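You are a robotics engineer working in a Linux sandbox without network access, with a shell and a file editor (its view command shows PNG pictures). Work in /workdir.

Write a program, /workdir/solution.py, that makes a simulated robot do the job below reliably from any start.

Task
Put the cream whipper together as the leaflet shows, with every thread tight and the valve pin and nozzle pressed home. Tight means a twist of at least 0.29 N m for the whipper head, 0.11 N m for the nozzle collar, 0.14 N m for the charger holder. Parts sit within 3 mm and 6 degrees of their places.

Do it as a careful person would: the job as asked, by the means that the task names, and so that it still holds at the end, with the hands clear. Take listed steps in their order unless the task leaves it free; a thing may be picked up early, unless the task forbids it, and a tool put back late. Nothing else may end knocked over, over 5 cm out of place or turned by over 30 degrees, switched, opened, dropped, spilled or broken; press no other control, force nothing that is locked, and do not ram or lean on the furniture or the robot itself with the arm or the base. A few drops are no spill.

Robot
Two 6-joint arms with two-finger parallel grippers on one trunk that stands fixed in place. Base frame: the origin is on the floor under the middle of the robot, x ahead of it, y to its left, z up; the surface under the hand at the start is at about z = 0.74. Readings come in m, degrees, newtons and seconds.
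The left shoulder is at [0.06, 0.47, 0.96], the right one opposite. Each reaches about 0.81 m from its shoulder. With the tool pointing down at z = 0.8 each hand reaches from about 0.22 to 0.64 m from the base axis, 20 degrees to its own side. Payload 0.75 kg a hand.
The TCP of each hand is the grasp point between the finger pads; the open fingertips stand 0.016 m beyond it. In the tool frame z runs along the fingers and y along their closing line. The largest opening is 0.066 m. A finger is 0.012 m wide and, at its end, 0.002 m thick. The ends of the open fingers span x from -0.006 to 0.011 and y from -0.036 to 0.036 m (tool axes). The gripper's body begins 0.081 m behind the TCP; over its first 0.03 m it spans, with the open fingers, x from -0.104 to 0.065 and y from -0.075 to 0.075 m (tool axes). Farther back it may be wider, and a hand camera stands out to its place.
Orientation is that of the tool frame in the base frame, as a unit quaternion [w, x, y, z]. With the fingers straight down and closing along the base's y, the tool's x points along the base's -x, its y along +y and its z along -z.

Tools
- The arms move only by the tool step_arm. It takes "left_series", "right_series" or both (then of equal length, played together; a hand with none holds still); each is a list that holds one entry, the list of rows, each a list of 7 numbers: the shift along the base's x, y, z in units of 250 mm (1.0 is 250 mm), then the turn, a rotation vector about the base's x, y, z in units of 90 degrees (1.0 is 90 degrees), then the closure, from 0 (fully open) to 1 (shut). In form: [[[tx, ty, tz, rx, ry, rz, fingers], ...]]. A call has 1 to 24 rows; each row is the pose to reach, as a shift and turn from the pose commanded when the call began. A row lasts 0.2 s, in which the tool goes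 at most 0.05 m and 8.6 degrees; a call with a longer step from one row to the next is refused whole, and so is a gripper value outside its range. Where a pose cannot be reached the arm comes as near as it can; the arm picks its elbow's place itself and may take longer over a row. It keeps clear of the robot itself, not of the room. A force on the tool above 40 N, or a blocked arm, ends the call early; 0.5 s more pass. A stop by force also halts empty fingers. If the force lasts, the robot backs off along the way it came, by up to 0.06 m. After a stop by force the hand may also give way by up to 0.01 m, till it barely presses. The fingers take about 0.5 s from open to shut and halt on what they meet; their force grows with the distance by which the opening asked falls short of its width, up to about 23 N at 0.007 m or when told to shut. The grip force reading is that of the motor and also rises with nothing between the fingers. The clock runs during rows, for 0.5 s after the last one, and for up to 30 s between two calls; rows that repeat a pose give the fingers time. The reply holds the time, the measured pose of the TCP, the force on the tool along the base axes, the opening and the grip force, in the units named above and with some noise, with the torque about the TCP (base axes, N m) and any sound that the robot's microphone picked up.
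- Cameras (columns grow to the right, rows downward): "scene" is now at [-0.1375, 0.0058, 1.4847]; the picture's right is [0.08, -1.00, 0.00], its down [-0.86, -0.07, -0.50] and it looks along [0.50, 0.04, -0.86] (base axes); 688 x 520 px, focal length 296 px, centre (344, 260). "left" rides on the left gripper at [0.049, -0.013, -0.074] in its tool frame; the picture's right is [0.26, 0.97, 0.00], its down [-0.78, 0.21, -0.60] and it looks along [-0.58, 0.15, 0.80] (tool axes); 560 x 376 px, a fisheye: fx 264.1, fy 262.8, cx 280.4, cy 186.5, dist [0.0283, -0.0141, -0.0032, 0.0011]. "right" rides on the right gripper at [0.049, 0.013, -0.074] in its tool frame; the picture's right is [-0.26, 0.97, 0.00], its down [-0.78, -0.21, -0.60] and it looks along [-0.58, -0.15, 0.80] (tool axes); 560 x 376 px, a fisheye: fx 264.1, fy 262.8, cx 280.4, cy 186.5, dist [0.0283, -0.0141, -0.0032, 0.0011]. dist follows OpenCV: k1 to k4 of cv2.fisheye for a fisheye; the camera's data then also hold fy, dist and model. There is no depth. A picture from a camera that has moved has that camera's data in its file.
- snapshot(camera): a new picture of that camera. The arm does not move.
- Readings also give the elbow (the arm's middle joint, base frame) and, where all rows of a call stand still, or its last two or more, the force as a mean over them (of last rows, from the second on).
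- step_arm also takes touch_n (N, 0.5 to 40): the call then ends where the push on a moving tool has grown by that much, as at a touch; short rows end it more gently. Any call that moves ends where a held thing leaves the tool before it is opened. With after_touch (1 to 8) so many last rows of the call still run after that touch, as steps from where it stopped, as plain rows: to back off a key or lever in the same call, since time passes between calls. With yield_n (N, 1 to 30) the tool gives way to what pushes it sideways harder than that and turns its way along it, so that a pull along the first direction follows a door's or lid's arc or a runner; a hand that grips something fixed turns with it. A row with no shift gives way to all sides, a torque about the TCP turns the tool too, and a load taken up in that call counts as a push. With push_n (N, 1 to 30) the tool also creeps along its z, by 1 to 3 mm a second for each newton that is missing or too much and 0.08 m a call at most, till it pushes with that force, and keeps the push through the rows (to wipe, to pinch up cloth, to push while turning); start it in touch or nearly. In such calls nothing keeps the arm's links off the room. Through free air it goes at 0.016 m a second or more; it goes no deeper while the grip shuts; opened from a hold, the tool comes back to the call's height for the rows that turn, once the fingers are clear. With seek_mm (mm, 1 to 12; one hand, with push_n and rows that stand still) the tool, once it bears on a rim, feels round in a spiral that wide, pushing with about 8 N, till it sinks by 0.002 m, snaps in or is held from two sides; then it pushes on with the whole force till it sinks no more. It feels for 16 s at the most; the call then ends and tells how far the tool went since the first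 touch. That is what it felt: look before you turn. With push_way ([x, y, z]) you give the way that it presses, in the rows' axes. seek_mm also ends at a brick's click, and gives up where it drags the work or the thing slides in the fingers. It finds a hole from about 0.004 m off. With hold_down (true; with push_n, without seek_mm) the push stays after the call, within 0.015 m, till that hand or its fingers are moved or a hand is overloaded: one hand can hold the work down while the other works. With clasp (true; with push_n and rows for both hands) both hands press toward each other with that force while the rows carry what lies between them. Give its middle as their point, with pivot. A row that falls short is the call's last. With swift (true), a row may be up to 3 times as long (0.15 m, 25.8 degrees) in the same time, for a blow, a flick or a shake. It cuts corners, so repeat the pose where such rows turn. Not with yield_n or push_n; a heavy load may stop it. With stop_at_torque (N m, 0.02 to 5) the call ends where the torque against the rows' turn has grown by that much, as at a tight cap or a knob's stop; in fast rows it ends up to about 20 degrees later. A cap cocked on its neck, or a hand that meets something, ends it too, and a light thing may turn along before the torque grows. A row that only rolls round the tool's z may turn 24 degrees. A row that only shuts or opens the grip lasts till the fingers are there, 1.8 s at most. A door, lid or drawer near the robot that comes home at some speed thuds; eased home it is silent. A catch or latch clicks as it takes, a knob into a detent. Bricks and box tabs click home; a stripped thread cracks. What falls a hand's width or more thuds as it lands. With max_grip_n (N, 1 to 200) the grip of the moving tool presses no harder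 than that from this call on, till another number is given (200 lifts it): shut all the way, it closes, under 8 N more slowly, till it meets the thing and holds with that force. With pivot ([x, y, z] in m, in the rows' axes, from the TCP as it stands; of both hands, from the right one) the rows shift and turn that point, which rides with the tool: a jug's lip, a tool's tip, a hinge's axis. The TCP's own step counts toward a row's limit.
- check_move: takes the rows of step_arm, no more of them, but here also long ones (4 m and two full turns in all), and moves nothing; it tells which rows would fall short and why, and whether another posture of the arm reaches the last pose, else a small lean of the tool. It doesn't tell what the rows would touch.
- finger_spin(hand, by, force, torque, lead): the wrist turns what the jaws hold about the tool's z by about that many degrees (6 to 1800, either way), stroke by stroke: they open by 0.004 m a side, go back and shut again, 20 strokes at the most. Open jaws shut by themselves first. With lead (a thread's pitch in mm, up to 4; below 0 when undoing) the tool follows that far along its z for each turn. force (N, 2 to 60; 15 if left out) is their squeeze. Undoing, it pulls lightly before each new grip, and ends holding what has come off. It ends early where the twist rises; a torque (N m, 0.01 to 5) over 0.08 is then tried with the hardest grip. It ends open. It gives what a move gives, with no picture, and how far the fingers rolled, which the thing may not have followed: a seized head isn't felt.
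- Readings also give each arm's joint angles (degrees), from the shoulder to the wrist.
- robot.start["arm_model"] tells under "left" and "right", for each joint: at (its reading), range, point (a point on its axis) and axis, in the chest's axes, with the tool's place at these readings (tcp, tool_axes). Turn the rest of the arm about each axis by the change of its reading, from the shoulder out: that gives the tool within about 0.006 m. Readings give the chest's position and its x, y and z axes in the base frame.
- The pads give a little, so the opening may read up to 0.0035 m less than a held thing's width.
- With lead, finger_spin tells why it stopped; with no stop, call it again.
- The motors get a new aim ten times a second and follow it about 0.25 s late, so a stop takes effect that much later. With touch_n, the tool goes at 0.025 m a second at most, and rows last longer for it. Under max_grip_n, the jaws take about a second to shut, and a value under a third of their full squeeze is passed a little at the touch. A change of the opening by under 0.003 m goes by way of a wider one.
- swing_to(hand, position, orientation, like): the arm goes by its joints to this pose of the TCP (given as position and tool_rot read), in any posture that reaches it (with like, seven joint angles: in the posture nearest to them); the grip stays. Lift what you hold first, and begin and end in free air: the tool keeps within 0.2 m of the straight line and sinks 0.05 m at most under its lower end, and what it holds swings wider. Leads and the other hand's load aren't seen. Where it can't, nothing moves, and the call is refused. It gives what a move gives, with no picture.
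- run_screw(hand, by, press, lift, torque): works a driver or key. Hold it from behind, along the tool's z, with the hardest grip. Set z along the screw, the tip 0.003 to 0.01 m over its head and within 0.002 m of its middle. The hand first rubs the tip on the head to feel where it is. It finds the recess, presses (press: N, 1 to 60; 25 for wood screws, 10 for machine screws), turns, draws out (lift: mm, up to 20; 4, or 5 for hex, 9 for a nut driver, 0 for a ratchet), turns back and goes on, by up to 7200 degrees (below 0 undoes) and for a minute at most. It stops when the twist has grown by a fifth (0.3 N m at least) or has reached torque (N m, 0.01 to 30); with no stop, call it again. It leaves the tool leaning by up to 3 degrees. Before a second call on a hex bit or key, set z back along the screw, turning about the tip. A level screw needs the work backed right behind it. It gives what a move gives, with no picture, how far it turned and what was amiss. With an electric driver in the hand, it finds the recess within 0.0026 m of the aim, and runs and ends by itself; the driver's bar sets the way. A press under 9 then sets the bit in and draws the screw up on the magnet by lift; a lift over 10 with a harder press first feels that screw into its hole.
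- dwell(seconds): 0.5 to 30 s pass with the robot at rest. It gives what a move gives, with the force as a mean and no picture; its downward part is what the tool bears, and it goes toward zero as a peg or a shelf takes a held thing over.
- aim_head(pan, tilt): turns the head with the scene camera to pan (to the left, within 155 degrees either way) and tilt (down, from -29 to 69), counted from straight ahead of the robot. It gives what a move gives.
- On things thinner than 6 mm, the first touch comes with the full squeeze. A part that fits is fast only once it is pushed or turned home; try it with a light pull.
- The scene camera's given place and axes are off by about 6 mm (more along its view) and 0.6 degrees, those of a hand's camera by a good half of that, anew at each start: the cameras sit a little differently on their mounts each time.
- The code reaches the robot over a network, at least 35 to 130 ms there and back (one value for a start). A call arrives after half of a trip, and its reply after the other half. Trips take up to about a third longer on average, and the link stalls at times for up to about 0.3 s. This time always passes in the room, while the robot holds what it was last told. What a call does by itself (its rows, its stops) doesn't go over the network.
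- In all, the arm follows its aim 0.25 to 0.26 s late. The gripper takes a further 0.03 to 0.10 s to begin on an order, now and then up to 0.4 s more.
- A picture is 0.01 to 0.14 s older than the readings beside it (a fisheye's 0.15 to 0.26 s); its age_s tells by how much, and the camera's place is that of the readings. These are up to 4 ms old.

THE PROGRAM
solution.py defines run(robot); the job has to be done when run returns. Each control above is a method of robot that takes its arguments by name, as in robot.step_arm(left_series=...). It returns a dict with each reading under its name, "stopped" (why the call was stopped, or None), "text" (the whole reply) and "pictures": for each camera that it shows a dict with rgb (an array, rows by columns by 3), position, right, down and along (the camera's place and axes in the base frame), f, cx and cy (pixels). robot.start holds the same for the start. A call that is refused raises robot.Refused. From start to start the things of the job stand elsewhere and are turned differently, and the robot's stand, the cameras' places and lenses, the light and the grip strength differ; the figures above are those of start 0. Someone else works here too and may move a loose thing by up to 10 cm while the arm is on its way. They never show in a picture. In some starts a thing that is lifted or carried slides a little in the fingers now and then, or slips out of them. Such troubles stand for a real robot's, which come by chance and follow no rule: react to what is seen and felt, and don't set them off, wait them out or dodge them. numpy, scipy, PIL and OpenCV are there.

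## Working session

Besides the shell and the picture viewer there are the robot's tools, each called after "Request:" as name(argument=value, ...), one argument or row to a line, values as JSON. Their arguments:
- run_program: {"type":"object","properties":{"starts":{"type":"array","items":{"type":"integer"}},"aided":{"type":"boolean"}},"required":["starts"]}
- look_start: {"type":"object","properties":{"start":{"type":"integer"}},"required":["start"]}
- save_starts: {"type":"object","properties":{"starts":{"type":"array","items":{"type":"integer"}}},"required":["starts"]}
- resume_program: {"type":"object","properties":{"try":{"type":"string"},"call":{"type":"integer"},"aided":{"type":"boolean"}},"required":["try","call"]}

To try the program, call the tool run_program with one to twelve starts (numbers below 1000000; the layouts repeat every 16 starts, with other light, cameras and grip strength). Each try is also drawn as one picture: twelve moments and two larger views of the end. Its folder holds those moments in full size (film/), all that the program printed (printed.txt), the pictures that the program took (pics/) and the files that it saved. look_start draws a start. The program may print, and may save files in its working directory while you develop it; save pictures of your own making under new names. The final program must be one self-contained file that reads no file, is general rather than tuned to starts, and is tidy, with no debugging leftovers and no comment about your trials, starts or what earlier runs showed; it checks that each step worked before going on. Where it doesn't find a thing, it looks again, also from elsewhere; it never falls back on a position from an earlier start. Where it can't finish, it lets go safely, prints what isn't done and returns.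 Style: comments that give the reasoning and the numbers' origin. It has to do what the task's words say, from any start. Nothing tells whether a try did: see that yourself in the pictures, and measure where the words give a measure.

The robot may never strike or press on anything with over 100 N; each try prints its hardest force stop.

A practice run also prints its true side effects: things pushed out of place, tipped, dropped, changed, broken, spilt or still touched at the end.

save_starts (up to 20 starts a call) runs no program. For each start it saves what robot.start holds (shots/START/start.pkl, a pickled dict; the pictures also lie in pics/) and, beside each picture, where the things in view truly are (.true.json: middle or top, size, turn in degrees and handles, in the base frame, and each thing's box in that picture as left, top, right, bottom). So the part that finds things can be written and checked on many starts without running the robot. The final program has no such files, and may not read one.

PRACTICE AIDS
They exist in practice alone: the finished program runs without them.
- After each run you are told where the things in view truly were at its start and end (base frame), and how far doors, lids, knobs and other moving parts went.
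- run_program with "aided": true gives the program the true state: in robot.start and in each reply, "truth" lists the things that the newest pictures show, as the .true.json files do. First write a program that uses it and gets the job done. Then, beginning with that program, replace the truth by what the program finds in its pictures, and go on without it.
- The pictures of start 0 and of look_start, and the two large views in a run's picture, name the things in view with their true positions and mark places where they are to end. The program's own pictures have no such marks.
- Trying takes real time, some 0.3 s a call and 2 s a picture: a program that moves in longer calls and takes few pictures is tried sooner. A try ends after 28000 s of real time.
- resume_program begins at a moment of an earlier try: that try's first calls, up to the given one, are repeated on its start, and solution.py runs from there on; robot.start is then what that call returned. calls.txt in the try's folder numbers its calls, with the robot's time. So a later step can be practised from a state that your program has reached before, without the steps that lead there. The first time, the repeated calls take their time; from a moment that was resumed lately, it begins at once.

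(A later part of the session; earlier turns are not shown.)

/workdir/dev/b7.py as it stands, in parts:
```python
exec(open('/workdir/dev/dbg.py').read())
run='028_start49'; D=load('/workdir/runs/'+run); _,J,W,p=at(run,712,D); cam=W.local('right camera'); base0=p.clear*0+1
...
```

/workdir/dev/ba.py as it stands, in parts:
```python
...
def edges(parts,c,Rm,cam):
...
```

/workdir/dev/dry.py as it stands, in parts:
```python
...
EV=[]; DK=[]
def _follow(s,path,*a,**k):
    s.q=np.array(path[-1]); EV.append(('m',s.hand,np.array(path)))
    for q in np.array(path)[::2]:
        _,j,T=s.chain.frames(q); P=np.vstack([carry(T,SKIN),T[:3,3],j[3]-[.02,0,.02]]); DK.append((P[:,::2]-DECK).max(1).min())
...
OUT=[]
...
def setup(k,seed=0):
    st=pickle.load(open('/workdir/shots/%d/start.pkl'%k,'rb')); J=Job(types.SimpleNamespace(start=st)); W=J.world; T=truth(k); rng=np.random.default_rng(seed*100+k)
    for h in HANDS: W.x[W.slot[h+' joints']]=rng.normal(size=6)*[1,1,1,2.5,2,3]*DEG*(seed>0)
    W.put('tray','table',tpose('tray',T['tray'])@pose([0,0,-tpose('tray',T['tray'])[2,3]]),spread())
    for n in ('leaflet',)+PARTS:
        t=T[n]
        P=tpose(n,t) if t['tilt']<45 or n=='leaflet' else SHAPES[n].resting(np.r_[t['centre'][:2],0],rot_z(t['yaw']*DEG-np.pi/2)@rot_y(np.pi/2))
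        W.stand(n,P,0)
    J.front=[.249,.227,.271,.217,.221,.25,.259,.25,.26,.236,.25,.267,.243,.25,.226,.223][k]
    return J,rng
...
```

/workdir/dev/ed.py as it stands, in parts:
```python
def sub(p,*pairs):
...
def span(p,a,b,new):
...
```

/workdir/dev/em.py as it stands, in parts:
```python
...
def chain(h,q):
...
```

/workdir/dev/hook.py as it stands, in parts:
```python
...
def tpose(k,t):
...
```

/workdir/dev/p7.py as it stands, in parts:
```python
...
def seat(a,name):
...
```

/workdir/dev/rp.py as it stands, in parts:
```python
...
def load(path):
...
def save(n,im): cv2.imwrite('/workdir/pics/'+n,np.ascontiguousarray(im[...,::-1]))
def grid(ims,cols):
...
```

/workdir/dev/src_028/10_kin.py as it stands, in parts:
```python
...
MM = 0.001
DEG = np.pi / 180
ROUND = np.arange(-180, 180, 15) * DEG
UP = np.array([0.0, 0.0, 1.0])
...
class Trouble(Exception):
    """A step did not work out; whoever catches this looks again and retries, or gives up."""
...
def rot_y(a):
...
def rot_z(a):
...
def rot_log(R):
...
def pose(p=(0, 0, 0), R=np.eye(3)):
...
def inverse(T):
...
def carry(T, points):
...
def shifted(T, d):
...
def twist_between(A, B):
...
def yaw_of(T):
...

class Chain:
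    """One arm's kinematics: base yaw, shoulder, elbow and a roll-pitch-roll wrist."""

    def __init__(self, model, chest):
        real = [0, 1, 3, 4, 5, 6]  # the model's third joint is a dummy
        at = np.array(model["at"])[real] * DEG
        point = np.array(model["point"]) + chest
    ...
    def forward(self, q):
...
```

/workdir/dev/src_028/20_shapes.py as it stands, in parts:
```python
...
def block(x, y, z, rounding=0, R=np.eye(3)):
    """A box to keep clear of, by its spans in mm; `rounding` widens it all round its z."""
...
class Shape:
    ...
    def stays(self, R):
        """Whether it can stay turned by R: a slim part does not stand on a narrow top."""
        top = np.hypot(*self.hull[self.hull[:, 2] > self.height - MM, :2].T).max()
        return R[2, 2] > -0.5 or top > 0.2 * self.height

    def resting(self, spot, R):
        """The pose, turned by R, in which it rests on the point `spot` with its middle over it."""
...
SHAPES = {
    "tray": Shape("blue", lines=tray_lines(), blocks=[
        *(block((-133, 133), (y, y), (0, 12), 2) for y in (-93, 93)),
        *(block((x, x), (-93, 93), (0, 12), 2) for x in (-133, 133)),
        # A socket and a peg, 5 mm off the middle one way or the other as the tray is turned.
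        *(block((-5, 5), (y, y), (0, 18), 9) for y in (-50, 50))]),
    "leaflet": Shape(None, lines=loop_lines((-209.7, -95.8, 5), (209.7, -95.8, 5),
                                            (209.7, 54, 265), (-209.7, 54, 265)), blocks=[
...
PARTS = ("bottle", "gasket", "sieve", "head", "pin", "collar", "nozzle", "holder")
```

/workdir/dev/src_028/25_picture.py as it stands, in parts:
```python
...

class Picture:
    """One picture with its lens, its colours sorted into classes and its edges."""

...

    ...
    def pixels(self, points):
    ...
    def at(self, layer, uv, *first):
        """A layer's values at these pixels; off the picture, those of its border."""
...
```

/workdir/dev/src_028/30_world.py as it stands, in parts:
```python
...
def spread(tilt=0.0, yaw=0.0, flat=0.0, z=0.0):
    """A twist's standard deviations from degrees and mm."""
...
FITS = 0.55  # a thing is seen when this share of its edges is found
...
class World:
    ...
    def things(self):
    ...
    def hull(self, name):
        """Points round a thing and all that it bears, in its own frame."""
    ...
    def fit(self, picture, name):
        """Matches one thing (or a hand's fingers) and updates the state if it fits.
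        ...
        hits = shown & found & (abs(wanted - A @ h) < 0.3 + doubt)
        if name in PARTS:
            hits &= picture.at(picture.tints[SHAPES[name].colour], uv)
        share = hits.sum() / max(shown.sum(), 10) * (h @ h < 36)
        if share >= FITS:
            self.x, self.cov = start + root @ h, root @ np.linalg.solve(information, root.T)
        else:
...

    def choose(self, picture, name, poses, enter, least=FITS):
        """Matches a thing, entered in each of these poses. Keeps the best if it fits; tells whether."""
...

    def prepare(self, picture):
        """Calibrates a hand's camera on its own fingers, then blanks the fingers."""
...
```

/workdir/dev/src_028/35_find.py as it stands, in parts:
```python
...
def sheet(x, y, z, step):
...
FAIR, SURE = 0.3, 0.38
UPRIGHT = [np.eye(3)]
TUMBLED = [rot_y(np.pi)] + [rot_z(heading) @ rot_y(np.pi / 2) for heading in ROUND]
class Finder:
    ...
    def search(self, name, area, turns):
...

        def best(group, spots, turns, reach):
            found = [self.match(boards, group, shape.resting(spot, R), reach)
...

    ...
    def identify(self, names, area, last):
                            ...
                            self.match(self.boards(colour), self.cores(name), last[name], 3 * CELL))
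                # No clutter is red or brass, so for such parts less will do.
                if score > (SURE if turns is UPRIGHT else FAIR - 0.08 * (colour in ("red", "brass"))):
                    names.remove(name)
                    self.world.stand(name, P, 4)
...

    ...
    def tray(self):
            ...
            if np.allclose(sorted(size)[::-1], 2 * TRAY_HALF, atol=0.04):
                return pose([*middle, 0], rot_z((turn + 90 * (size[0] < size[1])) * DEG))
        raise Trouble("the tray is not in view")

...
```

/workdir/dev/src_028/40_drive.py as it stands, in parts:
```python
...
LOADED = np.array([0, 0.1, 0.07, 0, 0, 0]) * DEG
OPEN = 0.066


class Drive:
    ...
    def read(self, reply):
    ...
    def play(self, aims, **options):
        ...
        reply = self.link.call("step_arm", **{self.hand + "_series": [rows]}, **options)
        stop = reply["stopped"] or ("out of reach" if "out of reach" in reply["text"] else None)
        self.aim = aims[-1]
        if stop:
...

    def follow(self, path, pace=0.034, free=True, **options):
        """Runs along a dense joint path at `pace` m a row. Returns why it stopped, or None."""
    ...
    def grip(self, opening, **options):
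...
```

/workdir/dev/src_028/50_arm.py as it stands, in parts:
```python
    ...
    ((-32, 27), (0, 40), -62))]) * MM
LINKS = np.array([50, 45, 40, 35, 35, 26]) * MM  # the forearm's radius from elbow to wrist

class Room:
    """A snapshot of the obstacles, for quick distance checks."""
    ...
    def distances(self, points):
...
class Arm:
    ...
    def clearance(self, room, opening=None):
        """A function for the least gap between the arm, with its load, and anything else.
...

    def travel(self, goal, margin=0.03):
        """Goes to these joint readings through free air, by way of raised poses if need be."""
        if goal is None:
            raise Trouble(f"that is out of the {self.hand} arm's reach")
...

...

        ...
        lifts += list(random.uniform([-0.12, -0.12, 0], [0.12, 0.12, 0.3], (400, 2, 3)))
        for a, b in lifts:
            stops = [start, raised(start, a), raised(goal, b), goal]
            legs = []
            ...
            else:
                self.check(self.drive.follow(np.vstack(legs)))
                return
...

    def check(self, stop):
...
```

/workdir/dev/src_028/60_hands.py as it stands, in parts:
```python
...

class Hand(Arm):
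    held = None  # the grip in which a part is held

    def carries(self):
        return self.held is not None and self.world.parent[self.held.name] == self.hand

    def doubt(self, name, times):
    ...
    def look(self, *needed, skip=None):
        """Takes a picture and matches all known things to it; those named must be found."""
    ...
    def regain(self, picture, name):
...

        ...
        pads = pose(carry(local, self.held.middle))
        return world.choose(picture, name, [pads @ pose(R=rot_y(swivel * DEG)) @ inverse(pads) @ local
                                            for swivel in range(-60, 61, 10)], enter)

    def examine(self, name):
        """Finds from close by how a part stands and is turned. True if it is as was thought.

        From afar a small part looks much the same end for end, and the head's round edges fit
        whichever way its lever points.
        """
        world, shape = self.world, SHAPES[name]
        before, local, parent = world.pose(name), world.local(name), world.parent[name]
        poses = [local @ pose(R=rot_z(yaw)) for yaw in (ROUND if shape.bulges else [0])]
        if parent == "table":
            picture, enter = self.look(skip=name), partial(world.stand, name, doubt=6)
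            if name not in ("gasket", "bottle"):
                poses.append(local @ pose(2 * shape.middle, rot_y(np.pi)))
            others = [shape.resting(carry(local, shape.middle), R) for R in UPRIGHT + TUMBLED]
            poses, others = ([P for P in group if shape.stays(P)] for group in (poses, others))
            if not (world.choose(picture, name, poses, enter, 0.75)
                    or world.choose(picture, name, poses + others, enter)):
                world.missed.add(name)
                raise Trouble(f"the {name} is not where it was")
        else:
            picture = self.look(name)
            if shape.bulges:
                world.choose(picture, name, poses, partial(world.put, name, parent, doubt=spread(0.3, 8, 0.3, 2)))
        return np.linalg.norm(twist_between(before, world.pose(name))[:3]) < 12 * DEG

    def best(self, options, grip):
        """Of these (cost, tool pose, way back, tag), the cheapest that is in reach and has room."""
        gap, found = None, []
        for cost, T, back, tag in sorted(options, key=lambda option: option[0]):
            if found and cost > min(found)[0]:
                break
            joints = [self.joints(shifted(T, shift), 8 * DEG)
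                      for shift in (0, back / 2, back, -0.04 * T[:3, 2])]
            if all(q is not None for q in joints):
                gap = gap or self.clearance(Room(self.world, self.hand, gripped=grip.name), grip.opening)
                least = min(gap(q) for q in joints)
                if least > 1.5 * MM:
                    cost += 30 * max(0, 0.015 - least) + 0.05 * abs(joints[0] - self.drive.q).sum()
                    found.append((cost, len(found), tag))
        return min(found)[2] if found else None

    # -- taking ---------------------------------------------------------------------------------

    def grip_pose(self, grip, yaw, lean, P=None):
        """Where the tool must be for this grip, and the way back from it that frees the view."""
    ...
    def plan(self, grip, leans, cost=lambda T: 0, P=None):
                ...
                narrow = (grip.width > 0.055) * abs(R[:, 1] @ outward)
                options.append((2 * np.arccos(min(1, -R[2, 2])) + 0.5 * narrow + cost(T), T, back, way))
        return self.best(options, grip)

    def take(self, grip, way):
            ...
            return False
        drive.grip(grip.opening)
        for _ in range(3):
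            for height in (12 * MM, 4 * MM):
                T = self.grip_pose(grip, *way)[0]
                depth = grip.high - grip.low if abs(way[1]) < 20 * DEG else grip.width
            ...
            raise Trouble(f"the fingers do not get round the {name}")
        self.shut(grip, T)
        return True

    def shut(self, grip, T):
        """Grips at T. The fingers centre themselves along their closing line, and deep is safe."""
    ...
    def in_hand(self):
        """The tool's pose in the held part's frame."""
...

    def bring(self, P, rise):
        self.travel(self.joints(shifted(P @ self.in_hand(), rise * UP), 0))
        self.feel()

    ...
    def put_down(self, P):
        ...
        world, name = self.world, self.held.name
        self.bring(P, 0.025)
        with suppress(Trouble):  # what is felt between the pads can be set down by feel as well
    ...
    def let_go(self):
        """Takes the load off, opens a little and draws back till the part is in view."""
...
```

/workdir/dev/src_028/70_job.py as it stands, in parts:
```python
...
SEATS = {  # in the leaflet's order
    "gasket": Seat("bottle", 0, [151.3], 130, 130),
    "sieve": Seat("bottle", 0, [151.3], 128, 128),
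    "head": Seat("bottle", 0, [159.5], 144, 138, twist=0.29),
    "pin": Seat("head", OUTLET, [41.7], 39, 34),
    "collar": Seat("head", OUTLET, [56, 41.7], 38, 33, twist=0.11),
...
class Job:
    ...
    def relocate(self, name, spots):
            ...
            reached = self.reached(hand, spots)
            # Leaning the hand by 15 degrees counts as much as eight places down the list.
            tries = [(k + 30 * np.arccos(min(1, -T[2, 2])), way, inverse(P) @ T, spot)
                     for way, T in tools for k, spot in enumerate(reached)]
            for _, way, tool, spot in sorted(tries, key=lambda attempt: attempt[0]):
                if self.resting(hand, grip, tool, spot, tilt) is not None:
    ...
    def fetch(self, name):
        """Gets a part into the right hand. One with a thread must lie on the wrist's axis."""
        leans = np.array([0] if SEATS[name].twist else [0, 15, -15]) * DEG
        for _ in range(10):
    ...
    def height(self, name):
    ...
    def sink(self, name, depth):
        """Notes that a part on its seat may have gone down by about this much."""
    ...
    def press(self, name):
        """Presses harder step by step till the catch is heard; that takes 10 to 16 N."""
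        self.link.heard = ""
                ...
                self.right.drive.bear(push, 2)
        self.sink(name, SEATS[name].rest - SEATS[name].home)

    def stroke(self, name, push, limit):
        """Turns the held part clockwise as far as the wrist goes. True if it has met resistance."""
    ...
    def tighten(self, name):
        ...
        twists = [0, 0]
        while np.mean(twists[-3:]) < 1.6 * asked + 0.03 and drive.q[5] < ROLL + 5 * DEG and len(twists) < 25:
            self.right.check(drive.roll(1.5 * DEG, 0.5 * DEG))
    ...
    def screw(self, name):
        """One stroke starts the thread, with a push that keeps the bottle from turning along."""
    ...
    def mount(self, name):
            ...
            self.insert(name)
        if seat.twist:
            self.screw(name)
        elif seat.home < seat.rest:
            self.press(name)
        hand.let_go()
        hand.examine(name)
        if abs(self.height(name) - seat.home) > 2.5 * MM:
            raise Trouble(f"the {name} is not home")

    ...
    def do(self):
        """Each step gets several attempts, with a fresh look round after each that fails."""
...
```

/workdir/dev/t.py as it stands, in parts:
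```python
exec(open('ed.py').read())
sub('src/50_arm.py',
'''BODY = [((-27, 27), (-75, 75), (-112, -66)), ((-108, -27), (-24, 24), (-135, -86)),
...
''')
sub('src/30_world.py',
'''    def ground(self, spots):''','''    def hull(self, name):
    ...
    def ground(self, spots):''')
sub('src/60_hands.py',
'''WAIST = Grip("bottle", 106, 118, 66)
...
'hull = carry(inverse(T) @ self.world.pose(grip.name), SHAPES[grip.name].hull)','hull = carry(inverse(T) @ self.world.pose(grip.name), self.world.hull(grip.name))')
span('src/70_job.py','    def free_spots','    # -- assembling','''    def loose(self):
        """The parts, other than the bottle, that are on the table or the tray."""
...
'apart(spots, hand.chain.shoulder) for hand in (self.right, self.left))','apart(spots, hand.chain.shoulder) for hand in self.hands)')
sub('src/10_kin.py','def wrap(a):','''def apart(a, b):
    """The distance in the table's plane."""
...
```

```bash
cd /workdir/dev; cat > /tmp/fix1.py <<'EOF'
from ed import *
S='src/'
# 1 links
sub(S+'50_arm.py','''LINKS = np.array([50, 45, 40, 35, 35, 26]) * MM  # the forearm's radius from elbow to wrist''',
'''# The forearm's radius, from the elbow to the wrist.
FOREARM = np.array([50] * 10 + [47, 41, 35]) * MM''')
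s=open(S+'50_arm.py').read().replace('LINKS','FOREARM'); open(S+'50_arm.py','w').write(s)
# 2 leaning
sub(S+'40_drive.py','''        stop = reply["stopped"] or ("out of reach" if "out of reach" in reply["text"] else None)
''','''        warnings = [words for words in ("out of reach", "leant on") if words in reply["text"]]
        stop = reply["stopped"] or ", ".join(warnings) or None
''')
# 3 closing sweep
span(S+'60_hands.py','    def best(self','    # -- taking','''    def best(self, options, grip):
        """Of these (cost, tool pose, way back, tag), the cheapest that is in reach and has room."""
        gaps, found = None, []
        for cost, T, back, tag in sorted(options, key=lambda option: option[0]):
            if found and cost > min(found)[0]:
                break
            joints = [self.joints(shifted(T, shift), 8 * DEG)
                      for shift in (0, back / 2, back, -0.04 * T[:3, 2])]
            if all(q is not None for q in joints):
                if not gaps:
                    room = Room(self.world, self.hand, gripped=grip.name)
                    gaps = [self.clearance(room, width) for width in (grip.width, grip.opening)]
                least = min(gaps[0](joints[0]), *map(gaps[1], joints))
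                if least > 1.5 * MM:
                    cost += 30 * max(0, 0.015 - least) + 0.05 * abs(joints[0] - self.drive.q).sum()
                    found.append((cost, len(found), tag))
        return min(found)[2] if found else None

''')
# 4 views along the axis
sub(S+'70_job.py','''            # Leaning the hand by 15 degrees counts as much as eight places down the list.
            tries = [(k + 30 * np.arccos(min(1, -T[2, 2])), way, inverse(P) @ T, spot)
                     for way, T in tools for k, spot in enumerate(reached)]
''','''            # Leaning the hand by 15 degrees counts as much as eight places down the list. So does
            # having the camera, 30 degrees off the fingers, look along the part: that shows little.
            tries = [(k + 30 * np.arccos(min(1, -T[2, 2])) + 8 * (abs(np.sin(way[1] - 30 * DEG)) < 0.4),
                      way, inverse(P) @ T, spot) for way, T in tools for k, spot in enumerate(reached)]
''','[0, 15, -15]) * DEG','[0, -15]) * DEG')
# 5 choose
span(S+'30_world.py','    def choose(','    def prepare(','''    def choose(self, picture, name, options, enter):
        """Matches a thing, entered in each of these (handicap, pose). True if the best one fits."""
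        before, outcomes = (self.x, self.cov, self.base[name]), []
        for handicap, local in options:
            if all(score < 0.92 - handicap for score, _, _ in outcomes):  # few fits are better
                self.x, self.cov = before[0].copy(), before[1].copy()
                enter(local)
                share = self.fit(picture, name)
                after = (self.x, self.cov, self.base[name]) if share >= FITS else before
                outcomes.append((share - handicap, share >= FITS, after))
        _, fits, (self.x, self.cov, self.base[name]) = max(outcomes, key=lambda outcome: outcome[0])
        return fits

''')
sub(S+'60_hands.py','''        return world.choose(picture, name, [pads @ pose(R=rot_y(swivel * DEG)) @ inverse(pads) @ local
                                            for swivel in range(-60, 61, 10)], enter)
''','''        swivels = [pads @ pose(R=rot_y(a * DEG)) @ inverse(pads) for a in range(-60, 61, 10)]
        return world.choose(picture, name, [(0, swivel @ local) for swivel in swivels], enter)
''')
span(S+'60_hands.py','    def examine(','    def best(','''    def examine(self, name):
        """Finds from close by how a part stands and is turned. True if it is as was thought.

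        From afar a lying part looks much the same end for end, and the head's round edges fit
        whichever way its lever points. Shares differ by some 0.06 by chance, so a part only
        counts as newly fallen, or as upside down, if that fits better by twice as much.
        """
        world, shape = self.world, SHAPES[name]
        before, local, parent = world.pose(name), world.local(name), world.parent[name]
        poses = [local @ pose(R=rot_z(yaw)) for yaw in (ROUND if shape.bulges else [0])]
        if parent == "table":
            if abs(local[2, 2]) < 0.5:
                poses.append(local @ pose(2 * shape.middle, rot_y(np.pi)))
            options = [(0.12 * (P[2, 2] < -0.5), P) for P in poses] + [
                (0.12 * (R[2, 2] < 0.5), shape.resting(carry(local, shape.middle), R))
                for R in UPRIGHT * (local[2, 2] < 0.5) + TUMBLED if shape.stays(R)]
            picture = self.look(skip=name)
            if not world.choose(picture, name, options, partial(world.stand, name, doubt=6)):
                world.missed.add(name)
                raise Trouble(f"the {name} is not where it was")
        else:
            picture = self.look(name)
            if shape.bulges:
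                enter = partial(world.put, name, parent, doubt=spread(0.3, 8, 0.3, 2))
                world.choose(picture, name, [(0, P) for P in poses], enter)
        return np.linalg.norm(twist_between(before, world.pose(name))[:3]) < 12 * DEG

''')
sub(S+'60_hands.py',"for R in UPRIGHT * (local[2, 2] < 0.5) + TUMBLED if shape.stays(R)]","for R in (TUMBLED if local[2, 2] > 0.5 else UPRIGHT + TUMBLED) if shape.stays(R)]")
sub(S+'20_shapes.py','''        """Whether it can stay turned by R: a slim part does not stand on a narrow top."""
        top = np.hypot(*self.hull[self.hull[:, 2] > self.height - MM, :2].T).max()
        return R[2, 2] > -0.5 or top > 0.2 * self.height
''','''        """Whether R is a way for it to stay.

        A slim part does not stand on a narrow top, and a flat ring is the same either way up.
        """
        top = np.hypot(*self.hull[self.hull[:, 2] > self.height - MM, :2].T).max()
        return R[2, 2] > -0.5 or 0.2 < top / self.height < 2
''')
# 6 tint
sub(S+'30_world.py','''        if name in PARTS:
            hits &= picture.at(picture.tints[SHAPES[name].colour], uv)
        share = hits.sum() / max(shown.sum(), 10) * (h @ h < 36)
''','''        colour = SHAPES[name].colour if name in PARTS else None
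        if colour in VIVID:
            hits &= picture.at(picture.tints[colour], uv)
        # The small brass pin mirrors its surroundings, which costs it a tenth of its edges.
        share = (hits.sum() / max(shown.sum(), 10) + 0.1 * (colour == "brass")) * (h @ h < 36)
''')
sub(S+'25_picture.py','''class Picture:
''','''VIVID = ("red", "brass")  # nothing else in the room has these colours


class Picture:
''')
sub(S+'35_find.py','''                # No clutter is red or brass, so for such parts less will do.
                if score > (SURE if turns is UPRIGHT else FAIR - 0.08 * (colour in ("red", "brass"))):
''','''                if score > (SURE if turns is UPRIGHT else FAIR - 0.08 * (colour in VIVID)):
''')
# 7 taboo
sub(S+'60_hands.py','''class Hand(Arm):
    held = None  # the grip in which a part is held
''','''class Hand(Arm):
    def __init__(self, world, hand):
        super().__init__(world, hand)
        self.held = None  # the grip in which a part is held
        self.failed = []  # the (name, attitude) of each grip that did not get its part
''','''                options.append((2 * np.arccos(min(1, -R[2, 2])) + 0.5 * narrow + cost(T), T, back, way))
''','''                tried = sum(name == grip.name and np.linalg.norm(rot_log(R @ Q.T)) < 25 * DEG
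                            for name, Q in self.failed)
                options.append((2 * lean_of(T) + 0.5 * narrow + 0.6 * tried + cost(T), T, back, way))
''','''        drive.grip(grip.opening)
        for _ in range(3):
            for height''','''        drive.grip(grip.opening)
        self.failed.append((name, self.pose()[:3, :3]))
        for _ in range(3):
            for height''','''        self.shut(grip, T)
        return True
''','''        self.shut(grip, T)
        self.failed.pop()
        return True
''')
sub(S+'10_kin.py','''class Chain:
''','''def lean_of(T):
    """The angle of a tool's fingers from straight down."""
    return np.arccos(min(1, -T[2, 2]))


class Chain:
''')
sub(S+'70_job.py','30 * np.arccos(min(1, -T[2, 2]))','30 * lean_of(T)')
# 8 home
sub(S+'70_job.py','''        """Presses harder step by step till the catch is heard; that takes 10 to 16 N."""''',
'''        """Presses harder step by step; the catch takes 10 to 16 N. True if it was heard."""''',
'''        self.sink(name, SEATS[name].rest - SEATS[name].home)
''','''        self.sink(name, SEATS[name].rest - SEATS[name].home)
        return "snap" in self.link.heard
''','''        if seat.twist:
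            self.screw(name)
        elif seat.home < seat.rest:
            self.press(name)
        hand.let_go()
        hand.examine(name)
        if abs(self.height(name) - seat.home) > 2.5 * MM:
''','''        if seat.twist:
            self.screw(name)
        felt = seat.twist or (seat.home < seat.rest and self.press(name))
        hand.let_go()
        hand.examine(name)
        # One picture tells a height to about 2.5 mm; a tight thread or a catch says more.
        if abs(self.height(name) - seat.home) > (4 if felt else 2.5) * MM:
''','len(twists) < 25','len(twists) < 36')
# 10 low carry
sub(S+'50_arm.py','''    def travel(self, goal, margin=0.03):
        """Goes to these joint readings through free air, by way of raised poses if need be."""
''','''    def travel(self, goal, margin=0.03, low=False):
        """Goes to these joint readings through free air, by way of raised poses if need be.

        With `low` it goes slowly and rather round things than over them, so that a load that
        slips does not fall far.
        """
''','''        for a, b in lifts:
''','''        if low:  # these detours come no nearer to the table's edge than the ends do
            x = np.array([end[0] for end, _ in ends])
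            detours = random.uniform([-0.1, -0.15, 0], [0.12, 0.15, 0.02], (300, 2, 3))
            detours[..., 0] = np.maximum(detours[..., 0], x.min() - x)
            lifts[1:1] = [np.outer([0.015, 0.015], UP), *sorted(detours, key=np.linalg.norm)]
        for a, b in lifts:
''','self.check(self.drive.follow(np.vstack(legs)))','self.check(self.drive.follow(np.vstack(legs), PACE * (0.6 if low else 1)))')
sub(S+'40_drive.py','''OPEN = 0.066
''','''OPEN = 0.066
PACE = 0.034  # m a row in free air
''','pace=0.034, free','pace=PACE, free')
sub(S+'60_hands.py','''    def bring(self, P, rise):
        self.travel(self.joints(shifted(P @ self.in_hand(), rise * UP), 0))
''','''    def bring(self, P, rise, **options):
        self.travel(self.joints(shifted(P @ self.in_hand(), rise * UP), 0), **options)
''','self.bring(P, 0.025)','self.bring(P, 0.025, margin=0.018, low=True)')
EOF
PYTHONPATH=. python3 /tmp/fix1.py
python3 - <<'EOF'
from ed import *
sub('dry.py','''    s.q=np.array(path[-1]); EV''','''    if a and abs(a[0]-PACE*.6)<1e-9: z=[s.chain.forward(q)[:3,3] for q in path]; OUT.append('h%d/%d'%(1000*(max(p[2] for p in z)-z[0][2])+25,100*np.linalg.norm(np.diff(z,axis=0),axis=1).sum()))
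    s.q=np.array(path[-1]); EV''')
EOF
export OMP_NUM_THREADS=1 OPENBLAS_NUM_THREADS=1
(python3 dry.py plain 0 0 1 2 3 4 5 6 7 > o1.txt 2>&1 &  python3 dry.py plain 0 8 9 10 11 12 13 14 15 > o2.txt 2>&1; wait); cat o1.txt o2.txt
```

```text
0  ok | h26/7 bot h69/54 gas [ 0.4  -0.15] h40/42 sie h35/31 hea h40/6 pinL h29/4 pin h40/12 col h40/35 hol | 45s deck 16
1  ok | h204/51 gas [ 0.34 -0.13] h40/22 sie h110/25 hea h42/42 col h27/12 hol | 35s deck 14
2  ok | h40/21 bot h40/19 gas [ 0.34 -0.15] h39/26 sie h25/5 col | 22s deck 14
3  ok | [ 0.31 -0.19] h40/17 sie h44/22 pin h42/52 col h40/17 noz h115/32 hol | 22s deck 13
4  ok | h33/18 bot h40/15 gas [ 0.35 -0.18] h41/48 col h40/30 noz | 15s deck 15
5  ok | h25/13 bot h38/15 gas [ 0.32 -0.06] h48/29 sie h111/29 hea h25/3 col h38/18 noz h25/9 noz h43/25 hol h34/21 hol | 25s deck 30
6  FAIL nozzle [0.5  0.18 0.74] bot [ 0.34 -0.12]: neither hand can move the nozzle @ mount fetch shift | h40/34 gas [ 0.34 -0.12] h35/40 sie h65/20 col | 21s deck 20
7  ok | h25/5 bot h74/36 gas [ 0.32 -0.19] h44/22 col h46/30 hol | 23s deck 14
8  ok | h25/3 bot h43/16 gas h40/31 gas [ 0.33 -0.19] h43/28 sie h114/32 hea h25/8 hol | 23s deck 21
9  ok | h25/3 bot h40/19 gas [ 0.42 -0.14] h42/47 sie h25/7 hea h42/16 hea h41/41 pin | 29s deck 13
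10  ok | h35/40 gas [ 0.43 -0.15] h46/35 sie h40/46 hea h40/32 pin h64/21 col h40/35 noz h44/19 hol | 34s deck 27
11  ok | h32/14 bot h69/35 gas h37/22 gas [ 0.34 -0.18] h40/21 hol h40/25 hea h25/20 pinL h33/4 pin h27/28 noz | 33s deck 30
12  ok | h25/6 bot h42/18 gas [ 0.37 -0.14] h43/23 hea | 17s deck 12
13  ok | h75/36 gas [ 0.33 -0.08] h175/49 sie h41/18 hea h240/57 hea h35/20 pin h25/8 noz h46/29 hol | 38s deck 6
14  ok | h58/26 bot h65/38 gas [ 0.29 -0.2 ] h39/36 sie h39/23 hea h40/13 col h42/40 hol | 23s deck 13
15  ok | h25/6 bot h66/42 gas [ 0.37 -0.17] h44/24 sie h114/27 sie h65/22 hea h40/13 col h41/44 hol | 31s deck 13
```

```bash
cd /workdir/dev; export OMP_NUM_THREADS=1 OPENBLAS_NUM_THREADS=1; cat > /tmp/d6.py <<'EOF'
import sys; sys.argv=['x']; src=open('/workdir/dev/dry.py').read().split("if __name__")[0]; exec(src)
for k in range(16):
    J,rng=setup(k,0); W=J.world
    out=[]
    for n in PARTS:
        p=carry(inverse(W.pose('tray')),carry(W.pose(n),SHAPES[n].middle))
        d=Room(W,'left',[m for m in PARTS]).distances(carry(W.pose(n),SHAPES[n].middle)[None]*[1,1,0]+[0,0,.748])[0]-SHAPES[n].radius
        if d<.012: out.append('%s %s gap %.1f'%(n,(p[:2]*1000).round(),d*1000))
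    print(k,out)
J,rng=setup(6,0); W=J.world
for n in W.things(): print(n,(W.pose(n)[:3,3]*1000).round(), (yaw_of(W.pose(n))/DEG).round())
EOF
python3 /tmp/d6.py; ls ../shots/6/pics
```

```text
0 ['sieve [-106.   61.] gap 1.7', 'head [-58. -55.] gap 6.0', 'collar [ 93. -74.] gap 5.0']
1 ['gasket [-44. -42.] gap 1.1', 'head [92. 29.] gap 9.1']
2 ['sieve [-79.  58.] gap 9.7']
3 ['holder [-147. -102.] gap 2.1']
4 ['gasket [-45. -62.] gap -0.5', 'pin [ 118. -106.] gap 5.0']
5 ['nozzle [121.  69.] gap 0.8', 'holder [-111.  109.] gap 1.5']
6 ['gasket [-97. -20.] gap 4.3', 'nozzle [ 3. 39.] gap -7.2']
7 ['sieve [-36. -52.] gap -1.2', 'pin [143. -63.] gap 2.0', 'nozzle [150.   4.] gap 5.8']
8 ['head [90. 52.] gap 8.6']
9 ['head [54. 43.] gap 10.5']
10 []
11 ['head [ 3. 35.] gap -23.6']
12 ['sieve [50. 61.] gap 7.1', 'collar [110. -75.] gap 4.1']
13 ['nozzle [ 18. -77.] gap 4.8']
14 ['sieve [-160.  -86.] gap 1.4', 'head [101.  14.] gap 0.1', 'collar [118. -57.] gap 0.8']
15 ['sieve [-157.   -3.] gap -1.3']
tray [460. 180. 740.] -90.0
leaflet [693. -36. 735.] -91.0
bottle [ 335. -122.  740.] 12.0
gasket [440. 277. 744.] 146.0
sieve [628. 253. 740.] -177.0
head [441. -83. 740.] -13.0
pin [ 468. -140.  740.] 4.0
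collar [544. -61. 740.] 75.0
nozzle [499. 177. 744.] 38.0
holder [433. 364. 740.] -95.0
000_left.json
000_left.png
000_left.true.json
000_right.json
000_right.png
000_right.true.json
000_scene.json
000_scene.png
000_scene.true.json
```

```bash
cd /workdir/dev; export OMP_NUM_THREADS=1 OPENBLAS_NUM_THREADS=1; cat sv.py | head -60; cat rp.py | head -80; cat ../shots/6/pics/000_scene.true.json | python3 -c "
import json,sys
for t in json.load(sys.stdin): print(t)" 2>&1 | cut -c1-400
```

```text
# offline: survey pictures of a run, with the state at identify()
exec(open('/workdir/dev/rp.py').read())
def restore(W,st):
    W.x,W.cov,W.base,W.parent,W.last=st['x'].copy(),st['cov'].astype(float),dict(st['base']),dict(st['parent']),dict(st['last'])
def survey(path,k=0):
    D=load(path); S=D['extra']['surveys'][k]; W,G=replay(D); pics=[]
    for p in G:
        i=[j for j,e in enumerate(D['log']) if e is p.e][0]
        if i>=S['n']: break
        restore(W,p.e['world']); W.prepare(p); pics.append(p)
    pics=pics[-len(S['poses']):]
    restore(W,S['world'])
    for p,T in zip(pics,S['poses']): p.pose=T
    return D,S,W,pics
def truepose(D,k):
    t=D['truth'][k]
    if t['tilt']>45:
        return None
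    return tpose(k,t)
def setup_truth(D,W):
    Tt=tpose('tray',D['truth']['tray']); Te=W.local('tray')
    if abs(wrap(yaw_of(Tt)-yaw_of(Te)))>np.pi/2: Tt=Tt@pose(R=rot_z(np.pi))
    C=Te@inverse(Tt); out={}
    for k in PARTS:
        t=D['truth'][k]
        if t['tilt']>45: 
            out[k]=C@SHAPES[k].resting(np.r_[t['centre'][:2],t['foot_top_z'][0]-TABLE_Z],rot_z(t['yaw']*DEG-np.pi/2)@rot_y(np.pi/2))
        else: out[k]=C@tpose(k,t)
    return out
def edgeview(W,p,TP):
    im=(255*(p.rgb/255.)**.8).astype(np.uint8); im[p.clear==0]//=3
    im[p.edges.min(0)==0]=(255,0,255)
    im=cv2.resize(im,None,fx=1.5,fy=1.5,interpolation=cv2.INTER_NEAREST)
    for n,P in TP.items():
        T=W.pose('table')@P; g=[(SHAPES[n],pose())]
        pts,_=visible_edges(g,g,carry(inverse(T),p.pose[:3,3]),p.focal[0])
        for uv in p.pixels(carry(T,pts)):
            if abs(uv).max()<2000: cv2.circle(im,tuple(np.round(((uv+.5)*1.5-.5)*4).astype(int)),4,(0,255,0),-1,cv2.LINE_AA,2)
    return im
def resurvey(path):
    D=load(path); W,G=replay(D); pics=[]; sh=[]; taken=[]
    n=D['extra']['surveys'][0]['n']
    for p in G:
        if [j for j,e in enumerate(D['log']) if e is p.e][0]>=n: break
        W.prepare(p); pics.append(p)
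        if p.camera=='scene':
            F=Finder(W,[p]); W.put('tray','table',F.tray(),spread(0,2,5,0)); sh.append(W.fit(p,'tray'))
            st=D['extra']['surveys'][0]['world']; W.stand('leaflet',st['base']['leaflet'],8); W.loosen('tray',spread(0,1,3,0))
        else:
            sh.append(W.fit(p,'tray')); taken.append((p,inverse(W.pose('tray'))@p.pose))
    W.aim(pics[0])
    for p,f in taken: p.pose=W.pose('tray')@f
    return D,D['extra']['surveys'][0],W,pics,sh
# offline replay helpers
import pickle,glob,types,time,sys
for f in sorted(glob.glob('/workdir/dev/src/[1-4]*.py')): exec(compile(open(f).read(),f,'exec'))
np.set_printoptions(precision=2,suppress=True,linewidth=200)
NAMES=dict(bottle='whipper bottle',gasket='neck gasket',sieve='neck sieve',head='whipper head',pin='valve pin',collar='nozzle collar',nozzle='piping nozzle',holder='charger holder',tray='cream whipper parts tray',leaflet='cream whipper leaflet')
def load(path):
    D=pickle.load(open(path+'/log.pkl','rb'))
    if isinstance(D,list):
        st=pickle.load(open('/workdir/shots/%d/start.pkl'%(int(path.split('start')[-1])%16),'rb'))
        D=dict(start=st,log=[dict(tool='snapshot' if e['name']=='snap' else e['name'],a=dict(camera=e.get('cam')),r=e['r'],tag=e.get('tag')) for e in D])
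    import os
    if os.path.exists(path+'/pics.bin'):
        f=open(path+'/pics.bin','rb')
        while f.peek(1):
            k,pics,st=pickle.load(f); D['log'][k]['r']['pictures']=pics; D['log'][k]['world']=st
    T={}
    for r in [D['start']]+[e['r'] for e in D['log']]:
        for t in r.get('truth',[]) or []: T.setdefault(t['name'],t)
    D['truth']={k:T[n] for k,n in NAMES.items() if n in T}
    return D
def tpose(k,t):
    R=rot_z(t['yaw']*DEG); c=np.array([*t['centre'][:2],t['foot_top_z'][0]-TABLE_Z])
    if k=='head': c=c-R@[0,.003,0]
    if k=='leaflet': c[2]=0
    return pose(c,R)
def replay(D):
    L=Link(types.SimpleNamespace(start=D['start'])); W=World(L)
    def gen():
        for e in D['log']:
            if 'left_position' in e['r']:
                for d in L.drives.values(): d.read(e['r']); d.closure=0 if d.width>.064 else 1
            if e['tool']=='snapshot':
                c=e['a']['camera']; p=Picture(c,e['r']['pictures'][c]); p.rgb=e['r']['pictures'][c]['rgb']; p.e=e; yield p
    return W,gen()
def draw(W,p,names=None,sc=1.5,box=None):
    im=(255*(p.rgb/255.)**.7).astype(np.uint8); im[p.clear==0]=im[p.clear==0]*[.7,.5,.7]+[40,0,40]
    x0,y0,x1,y1=box or (0,0,*p.size); im=cv2.resize(im[y0:y1,x0:x1],None,fx=sc,fy=sc,interpolation=cv2.INTER_CUBIC)
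    W.aim(p)
    for n in names if names is not None else W.things():
        P,_=W.outline(p,n)
        for uv in p.pixels(carry(W.pose(n),P)):
            if abs(uv).max()<2000: cv2.circle(im,tuple(np.round(((uv-[x0,y0]+.5)*sc-.5)*4).astype(int)),4,(0,255,0),-1,cv2.LINE_AA,2)
    return im
def save(n,im): cv2.imwrite('/workdir/pics/'+n,np.ascontiguousarray(im[...,::-1]))
def grid(ims,cols):
    ims=list(ims); H=max(i.shape[0] for i in ims); Wd=max(i.shape[1] for i in ims)
    ims=[np.pad(i,((0,H-i.shape[0]),(0,Wd-i.shape[1]),(0,0))) for i in ims]
    while len(ims)%cols: ims.append(np.zeros_like(ims[0]))
    return np.vstack([np.hstack(ims[i:i+cols]) for i in range(0,len(ims),cols)])
def mk(d):
    p=Picture.__new__(Picture); p.__dict__.update(d); return p
def virt(p,C,half,n=300,pts=None,gam=1.):
    z=C-p.pose[:3,3]; Dd=np.linalg.norm(z); z=z/Dd; x=unit(np.cross(z,UP)); y=np.cross(z,x); g=np.linspace(-half,half,n)
    uv=np.float32(p.pixels(C+g[None,:,None]*x+g[:,None,None]*y)); im=cv2.remap(p.rgb,uv,None,cv2.INTER_CUBIC)
    im=(255*(im/255.)**gam).astype(np.uint8)
    if pts is not None:
        Q=pts-p.pose[:3,3]; Q=p.pose[:3,3]+Q*(Dd/(Q@z))[:,None]-C
        for a,b in zip(Q@x,Q@y): cv2.circle(im,(int((a/half+1)*(n-1)/2*4),int((b/half+1)*(n-1)/2*4)),4,(0,255,0),-1,cv2.LINE_AA,2)
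    return im
time_s
things
```

```bash
cd /workdir/dev; export OMP_NUM_THREADS=1 OPENBLAS_NUM_THREADS=1; cat > /tmp/tv.py <<'EOF'
exec(open('/workdir/dev/dbg.py').read())
ims=[]
for s in (54,59,53,49):
    D=load('/workdir/runs/028_start%d'%s)
    for n in (6,19):
        try: _,J,W,p=at('',n,D)
        except Exception as e: print(e); continue
        W.fit(p,'tray'); T=W.pose('tray'); g=sheet((-.15,.15),(-.11,.11),(0,0),.0006).reshape(-1,501,3)
        uv=np.float32(p.pixels(carry(T,g+[0,0,.011]))); im=cv2.remap(p.rgb,uv,None,cv2.INTER_CUBIC)[::-1].copy()
        for y in (-50,50): cv2.drawMarker(im,(250,int(183-y/.6)),(255,255,0),0,8)
        cv2.putText(im,'%d:%d yaw %d'%(s,n,yaw_of(T)/DEG),(3,14),0,.5,(255,255,0),1); ims.append(im)
save('a.png',grid(ims,4))
EOF
python3 /tmp/tv.py; grep -n "nozzle" ../runs/028_start54/notes.txt | cut -c1-160 | head -20
```

```text
5:30 17s 2m   search nozzle 1 0.38
18:30 27s 3m    nozzle est[498 177 758] t0 true[499 177 759] t0 y38
137:359 100s 29m    nozzle est[499 180 758] t0 true[499 177 759] t0 y38
204:535 140s 40m    nozzle est[498 178 759] t0 true[499 177 759] t0 y38
240:649 150s 49m ===== nozzle
241:649 150s 49m relocate nozzle
242:650 151s 49m take left nozzle [15.  0.]
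244:652 152s 49m   choose True [0.95 0.7 ] nozzle est[500 179 759] t0 true[499 177 759] t0 y38
252:673 154s 50m   choose True [0.99 0.64] nozzle est[330   9 755] t0 true[329   8 755] t0 y8
253:674 154s 50m relocated True nozzle est[330   9 755] t0 true[329   8 755] t0 y8
254:674 154s 50m take right nozzle [90.  0.]
256:676 155s 50m   choose True [0.93 0.66] nozzle est[329   9 755] t0 true[329   8 755] t0 y8
267:710 158s 51m   attach nozzle [-0.1 -0.2 33.1] nozzle est[ 354 -126  959] t0 true[ 352 -127  960] t1 y-5
271:721 158s 51m DONE nozzle h 28.3 nozzle est[ 354 -126  954] t0 true[ 352 -127  954] t0 y-5 | bottle est[ 341 -121  816] t0 true[ 339 -122  816] t0 y42
```

View /workdir/pics/a.png

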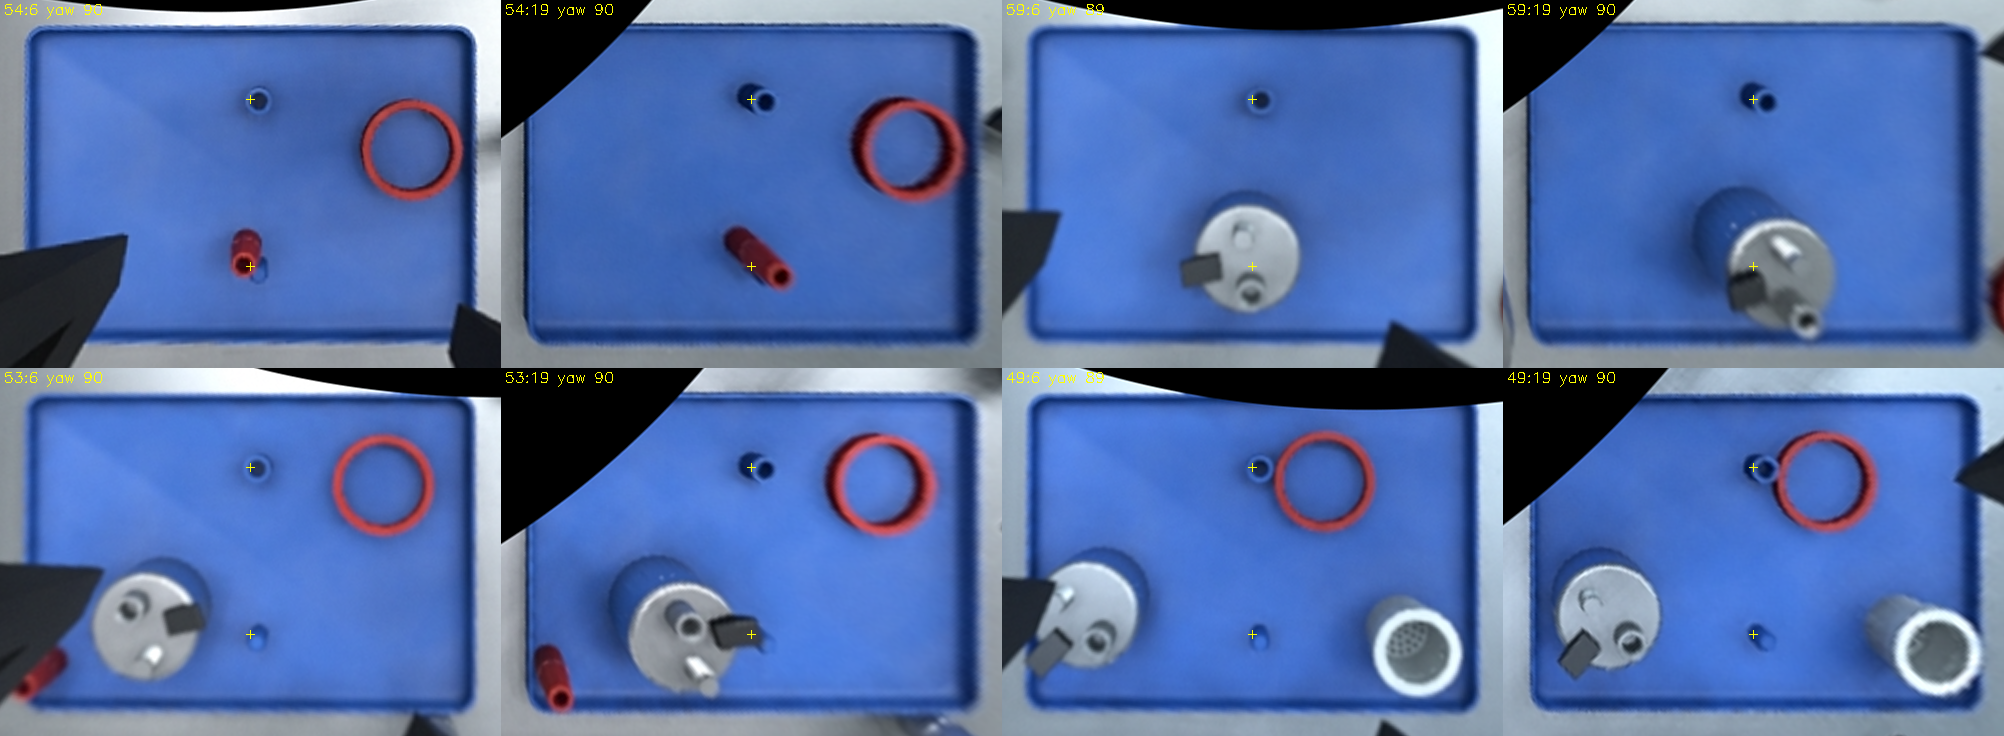

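```bash
cd /workdir/dev; export OMP_NUM_THREADS=1 OPENBLAS_NUM_THREADS=1; python3 - <<'EOF'
import pickle
T=pickle.load(open('truth.pkl','rb'))
for k in range(16): print(k,T[k]['tray']['yaw'],T[k]['tray']['centre'],T[k]['leaflet']['yaw'],T[k]['leaflet']['centre'],T[k]['bottle']['centre'])
EOF
```

```text
0 -90.0 [0.46, 0.18, 0.749] -98.0 [0.704, -0.086, 0.873] [0.48, -0.129, 0.816]
1 -90.0 [0.41, 0.13, 0.749] -85.0 [0.645, -0.07, 0.873] [0.341, -0.13, 0.816]
2 -90.0 [0.46, 0.03, 0.749] -96.0 [0.714, -0.222, 0.873] [0.453, -0.29, 0.816]
3 -90.0 [0.41, 0.03, 0.749] -89.0 [0.665, -0.228, 0.873] [0.311, -0.193, 0.816]
4 -91.0 [0.417, 0.134, 0.749] -93.0 [0.665, -0.061, 0.873] [0.467, -0.193, 0.816]
5 -90.0 [0.41, 0.13, 0.749] -93.0 [0.636, -0.044, 0.873] [0.438, -0.112, 0.816]
6 -90.0 [0.46, 0.18, 0.749] -91.0 [0.693, -0.036, 0.873] [0.335, -0.122, 0.816]
7 -90.0 [0.36, 0.08, 0.749] -85.0 [0.614, -0.146, 0.873] [0.316, -0.14, 0.816]
8 -90.0 [0.46, 0.08, 0.749] -95.0 [0.703, -0.225, 0.873] [0.363, -0.199, 0.816]
9 -90.0 [0.41, 0.13, 0.749] -86.0 [0.644, -0.138, 0.873] [0.44, -0.109, 0.816]
10 -90.0 [0.46, 0.18, 0.749] -86.0 [0.69, -0.15, 0.873] [0.43, -0.15, 0.816]
11 -90.0 [0.46, 0.13, 0.749] -92.0 [0.693, -0.155, 0.873] [0.442, -0.071, 0.816]
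12 -86.0 [0.347, 0.061, 0.749] -92.0 [0.579, -0.189, 0.873] [0.301, -0.149, 0.816]
13 -90.0 [0.36, 0.13, 0.749] -89.0 [0.575, -0.039, 0.873] [0.326, -0.075, 0.816]
14 -87.0 [0.392, 0.204, 0.749] -88.0 [0.63, -0.146, 0.873] [0.447, -0.023, 0.816]
15 -90.0 [0.41, 0.13, 0.749] -79.0 [0.669, -0.041, 0.873] [0.434, -0.158, 0.816]
```

```bash
cd /workdir/dev; export OMP_NUM_THREADS=1 OPENBLAS_NUM_THREADS=1; python3 - <<'EOF'
from ed import *
sub('src/20_shapes.py','''        # A socket and a peg, 5 mm off the middle one way or the other as the tray is turned.
        *(block((-5, 5), (y, y), (0, 18), 9) for y in (-50, 50))]),
''','''        # A socket on the side toward the robot, and a peg on the other.
        block((5, 5), (50, 50), (0, 18), 8), block((5, 5), (-50, -50), (0, 18), 5)]),
''')
sub('src/35_find.py','rot_z((turn + 90 * (size[0] < size[1])) * DEG))','rot_z((turn + 90 * (size[0] < size[1])) % 180 * DEG))')
sub('dry.py',"tpose('tray',T['tray'])@pose([0,0,-tpose('tray',T['tray'])[2,3]])","tpose('tray',T['tray'])@pose([0,0,-tpose('tray',T['tray'])[2,3]],rot_z(np.pi))")
EOF
(python3 dry.py plain 1 0 1 2 3 4 5 6 7 > o1.txt 2>&1 &  python3 dry.py plain 1 8 9 10 11 12 13 14 15 > o2.txt 2>&1; wait); cat o1.txt o2.txt; python3 dry.py plain 0 5 6
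```

```text
0  ok | h26/7 bot h70/54 gas [ 0.4  -0.15] h40/42 sie h41/36 hea h25/3 pinL h26/3 pin h39/12 col h40/35 hol | 41s deck 22
1  ok | h165/45 gas [ 0.34 -0.13] h39/22 sie h105/25 hea h42/54 col h26/12 hol | 37s deck 10
2  ok | h39/24 bot h44/19 gas [ 0.34 -0.15] h42/22 sie h25/6 col | 26s deck 22
3  ok | [ 0.31 -0.19] h42/16 sie h43/22 pin h42/53 col h53/16 noz h57/17 hol | 15s deck 2
4  ok | h33/18 bot h41/14 gas h40/20 gas [ 0.35 -0.18] h44/47 col h40/29 noz | 18s deck 14
5  ok | h25/13 bot h42/16 gas [ 0.32 -0.06] h54/29 sie h64/24 hea h25/3 col h35/17 noz h35/17 noz h43/24 hol h174/47 hol | 29s deck 39
6  ok | h40/35 gas [ 0.34 -0.12] h35/41 sie h48/13 col h40/27 noz h43/41 hol | 17s deck 27
7  ok | h25/5 bot h69/36 gas [ 0.32 -0.19] h43/26 col h43/30 hol | 19s deck 22
8  ok | h25/3 bot h44/17 gas h40/11 gas h119/33 gas [ 0.33 -0.19] h44/28 sie h114/33 hea h25/8 hol | 26s deck 40
9  ok | h25/3 bot h42/19 gas [ 0.42 -0.14] h43/48 sie h25/7 hea h42/16 hea h41/41 pin | 28s deck 10
10  ok | h42/50 gas [ 0.43 -0.15] h48/35 sie h43/50 hea h40/32 pin h65/21 col h40/35 noz h30/17 hol | 40s deck 33
11  ok | h31/14 bot h68/35 gas h37/21 gas [ 0.34 -0.18] h40/21 hol h39/25 hea h25/20 pinL h33/4 pin h25/28 noz | 32s deck 26
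12  ok | h25/6 bot h74/20 gas [ 0.37 -0.14] h43/23 hea | 22s deck 10
13  ok | h50/53 gas [ 0.33 -0.08] h48/46 sie h42/17 hea h166/46 hea h38/25 pin h25/8 noz h41/30 hol | 25s deck 12
14  ok | h58/26 bot h65/38 gas [ 0.29 -0.2 ] h36/39 sie h36/19 hea h39/13 col h43/39 hol | 24s deck 12
15  ok | h26/6 bot h43/15 gas h115/32 gas [ 0.37 -0.17] h40/22 sie h65/24 sie h43/33 hea h40/13 col h37/48 hol | 27s deck 9
5  ok | h25/13 bot h38/15 gas [ 0.32 -0.06] h48/29 sie h111/29 hea h25/3 col h42/17 noz h25/9 noz h44/27 hol h42/23 hol | 24s deck 30
6  ok | h40/34 gas [ 0.34 -0.12] h35/40 sie h65/20 col h40/27 noz h43/41 hol | 20s deck 20
```

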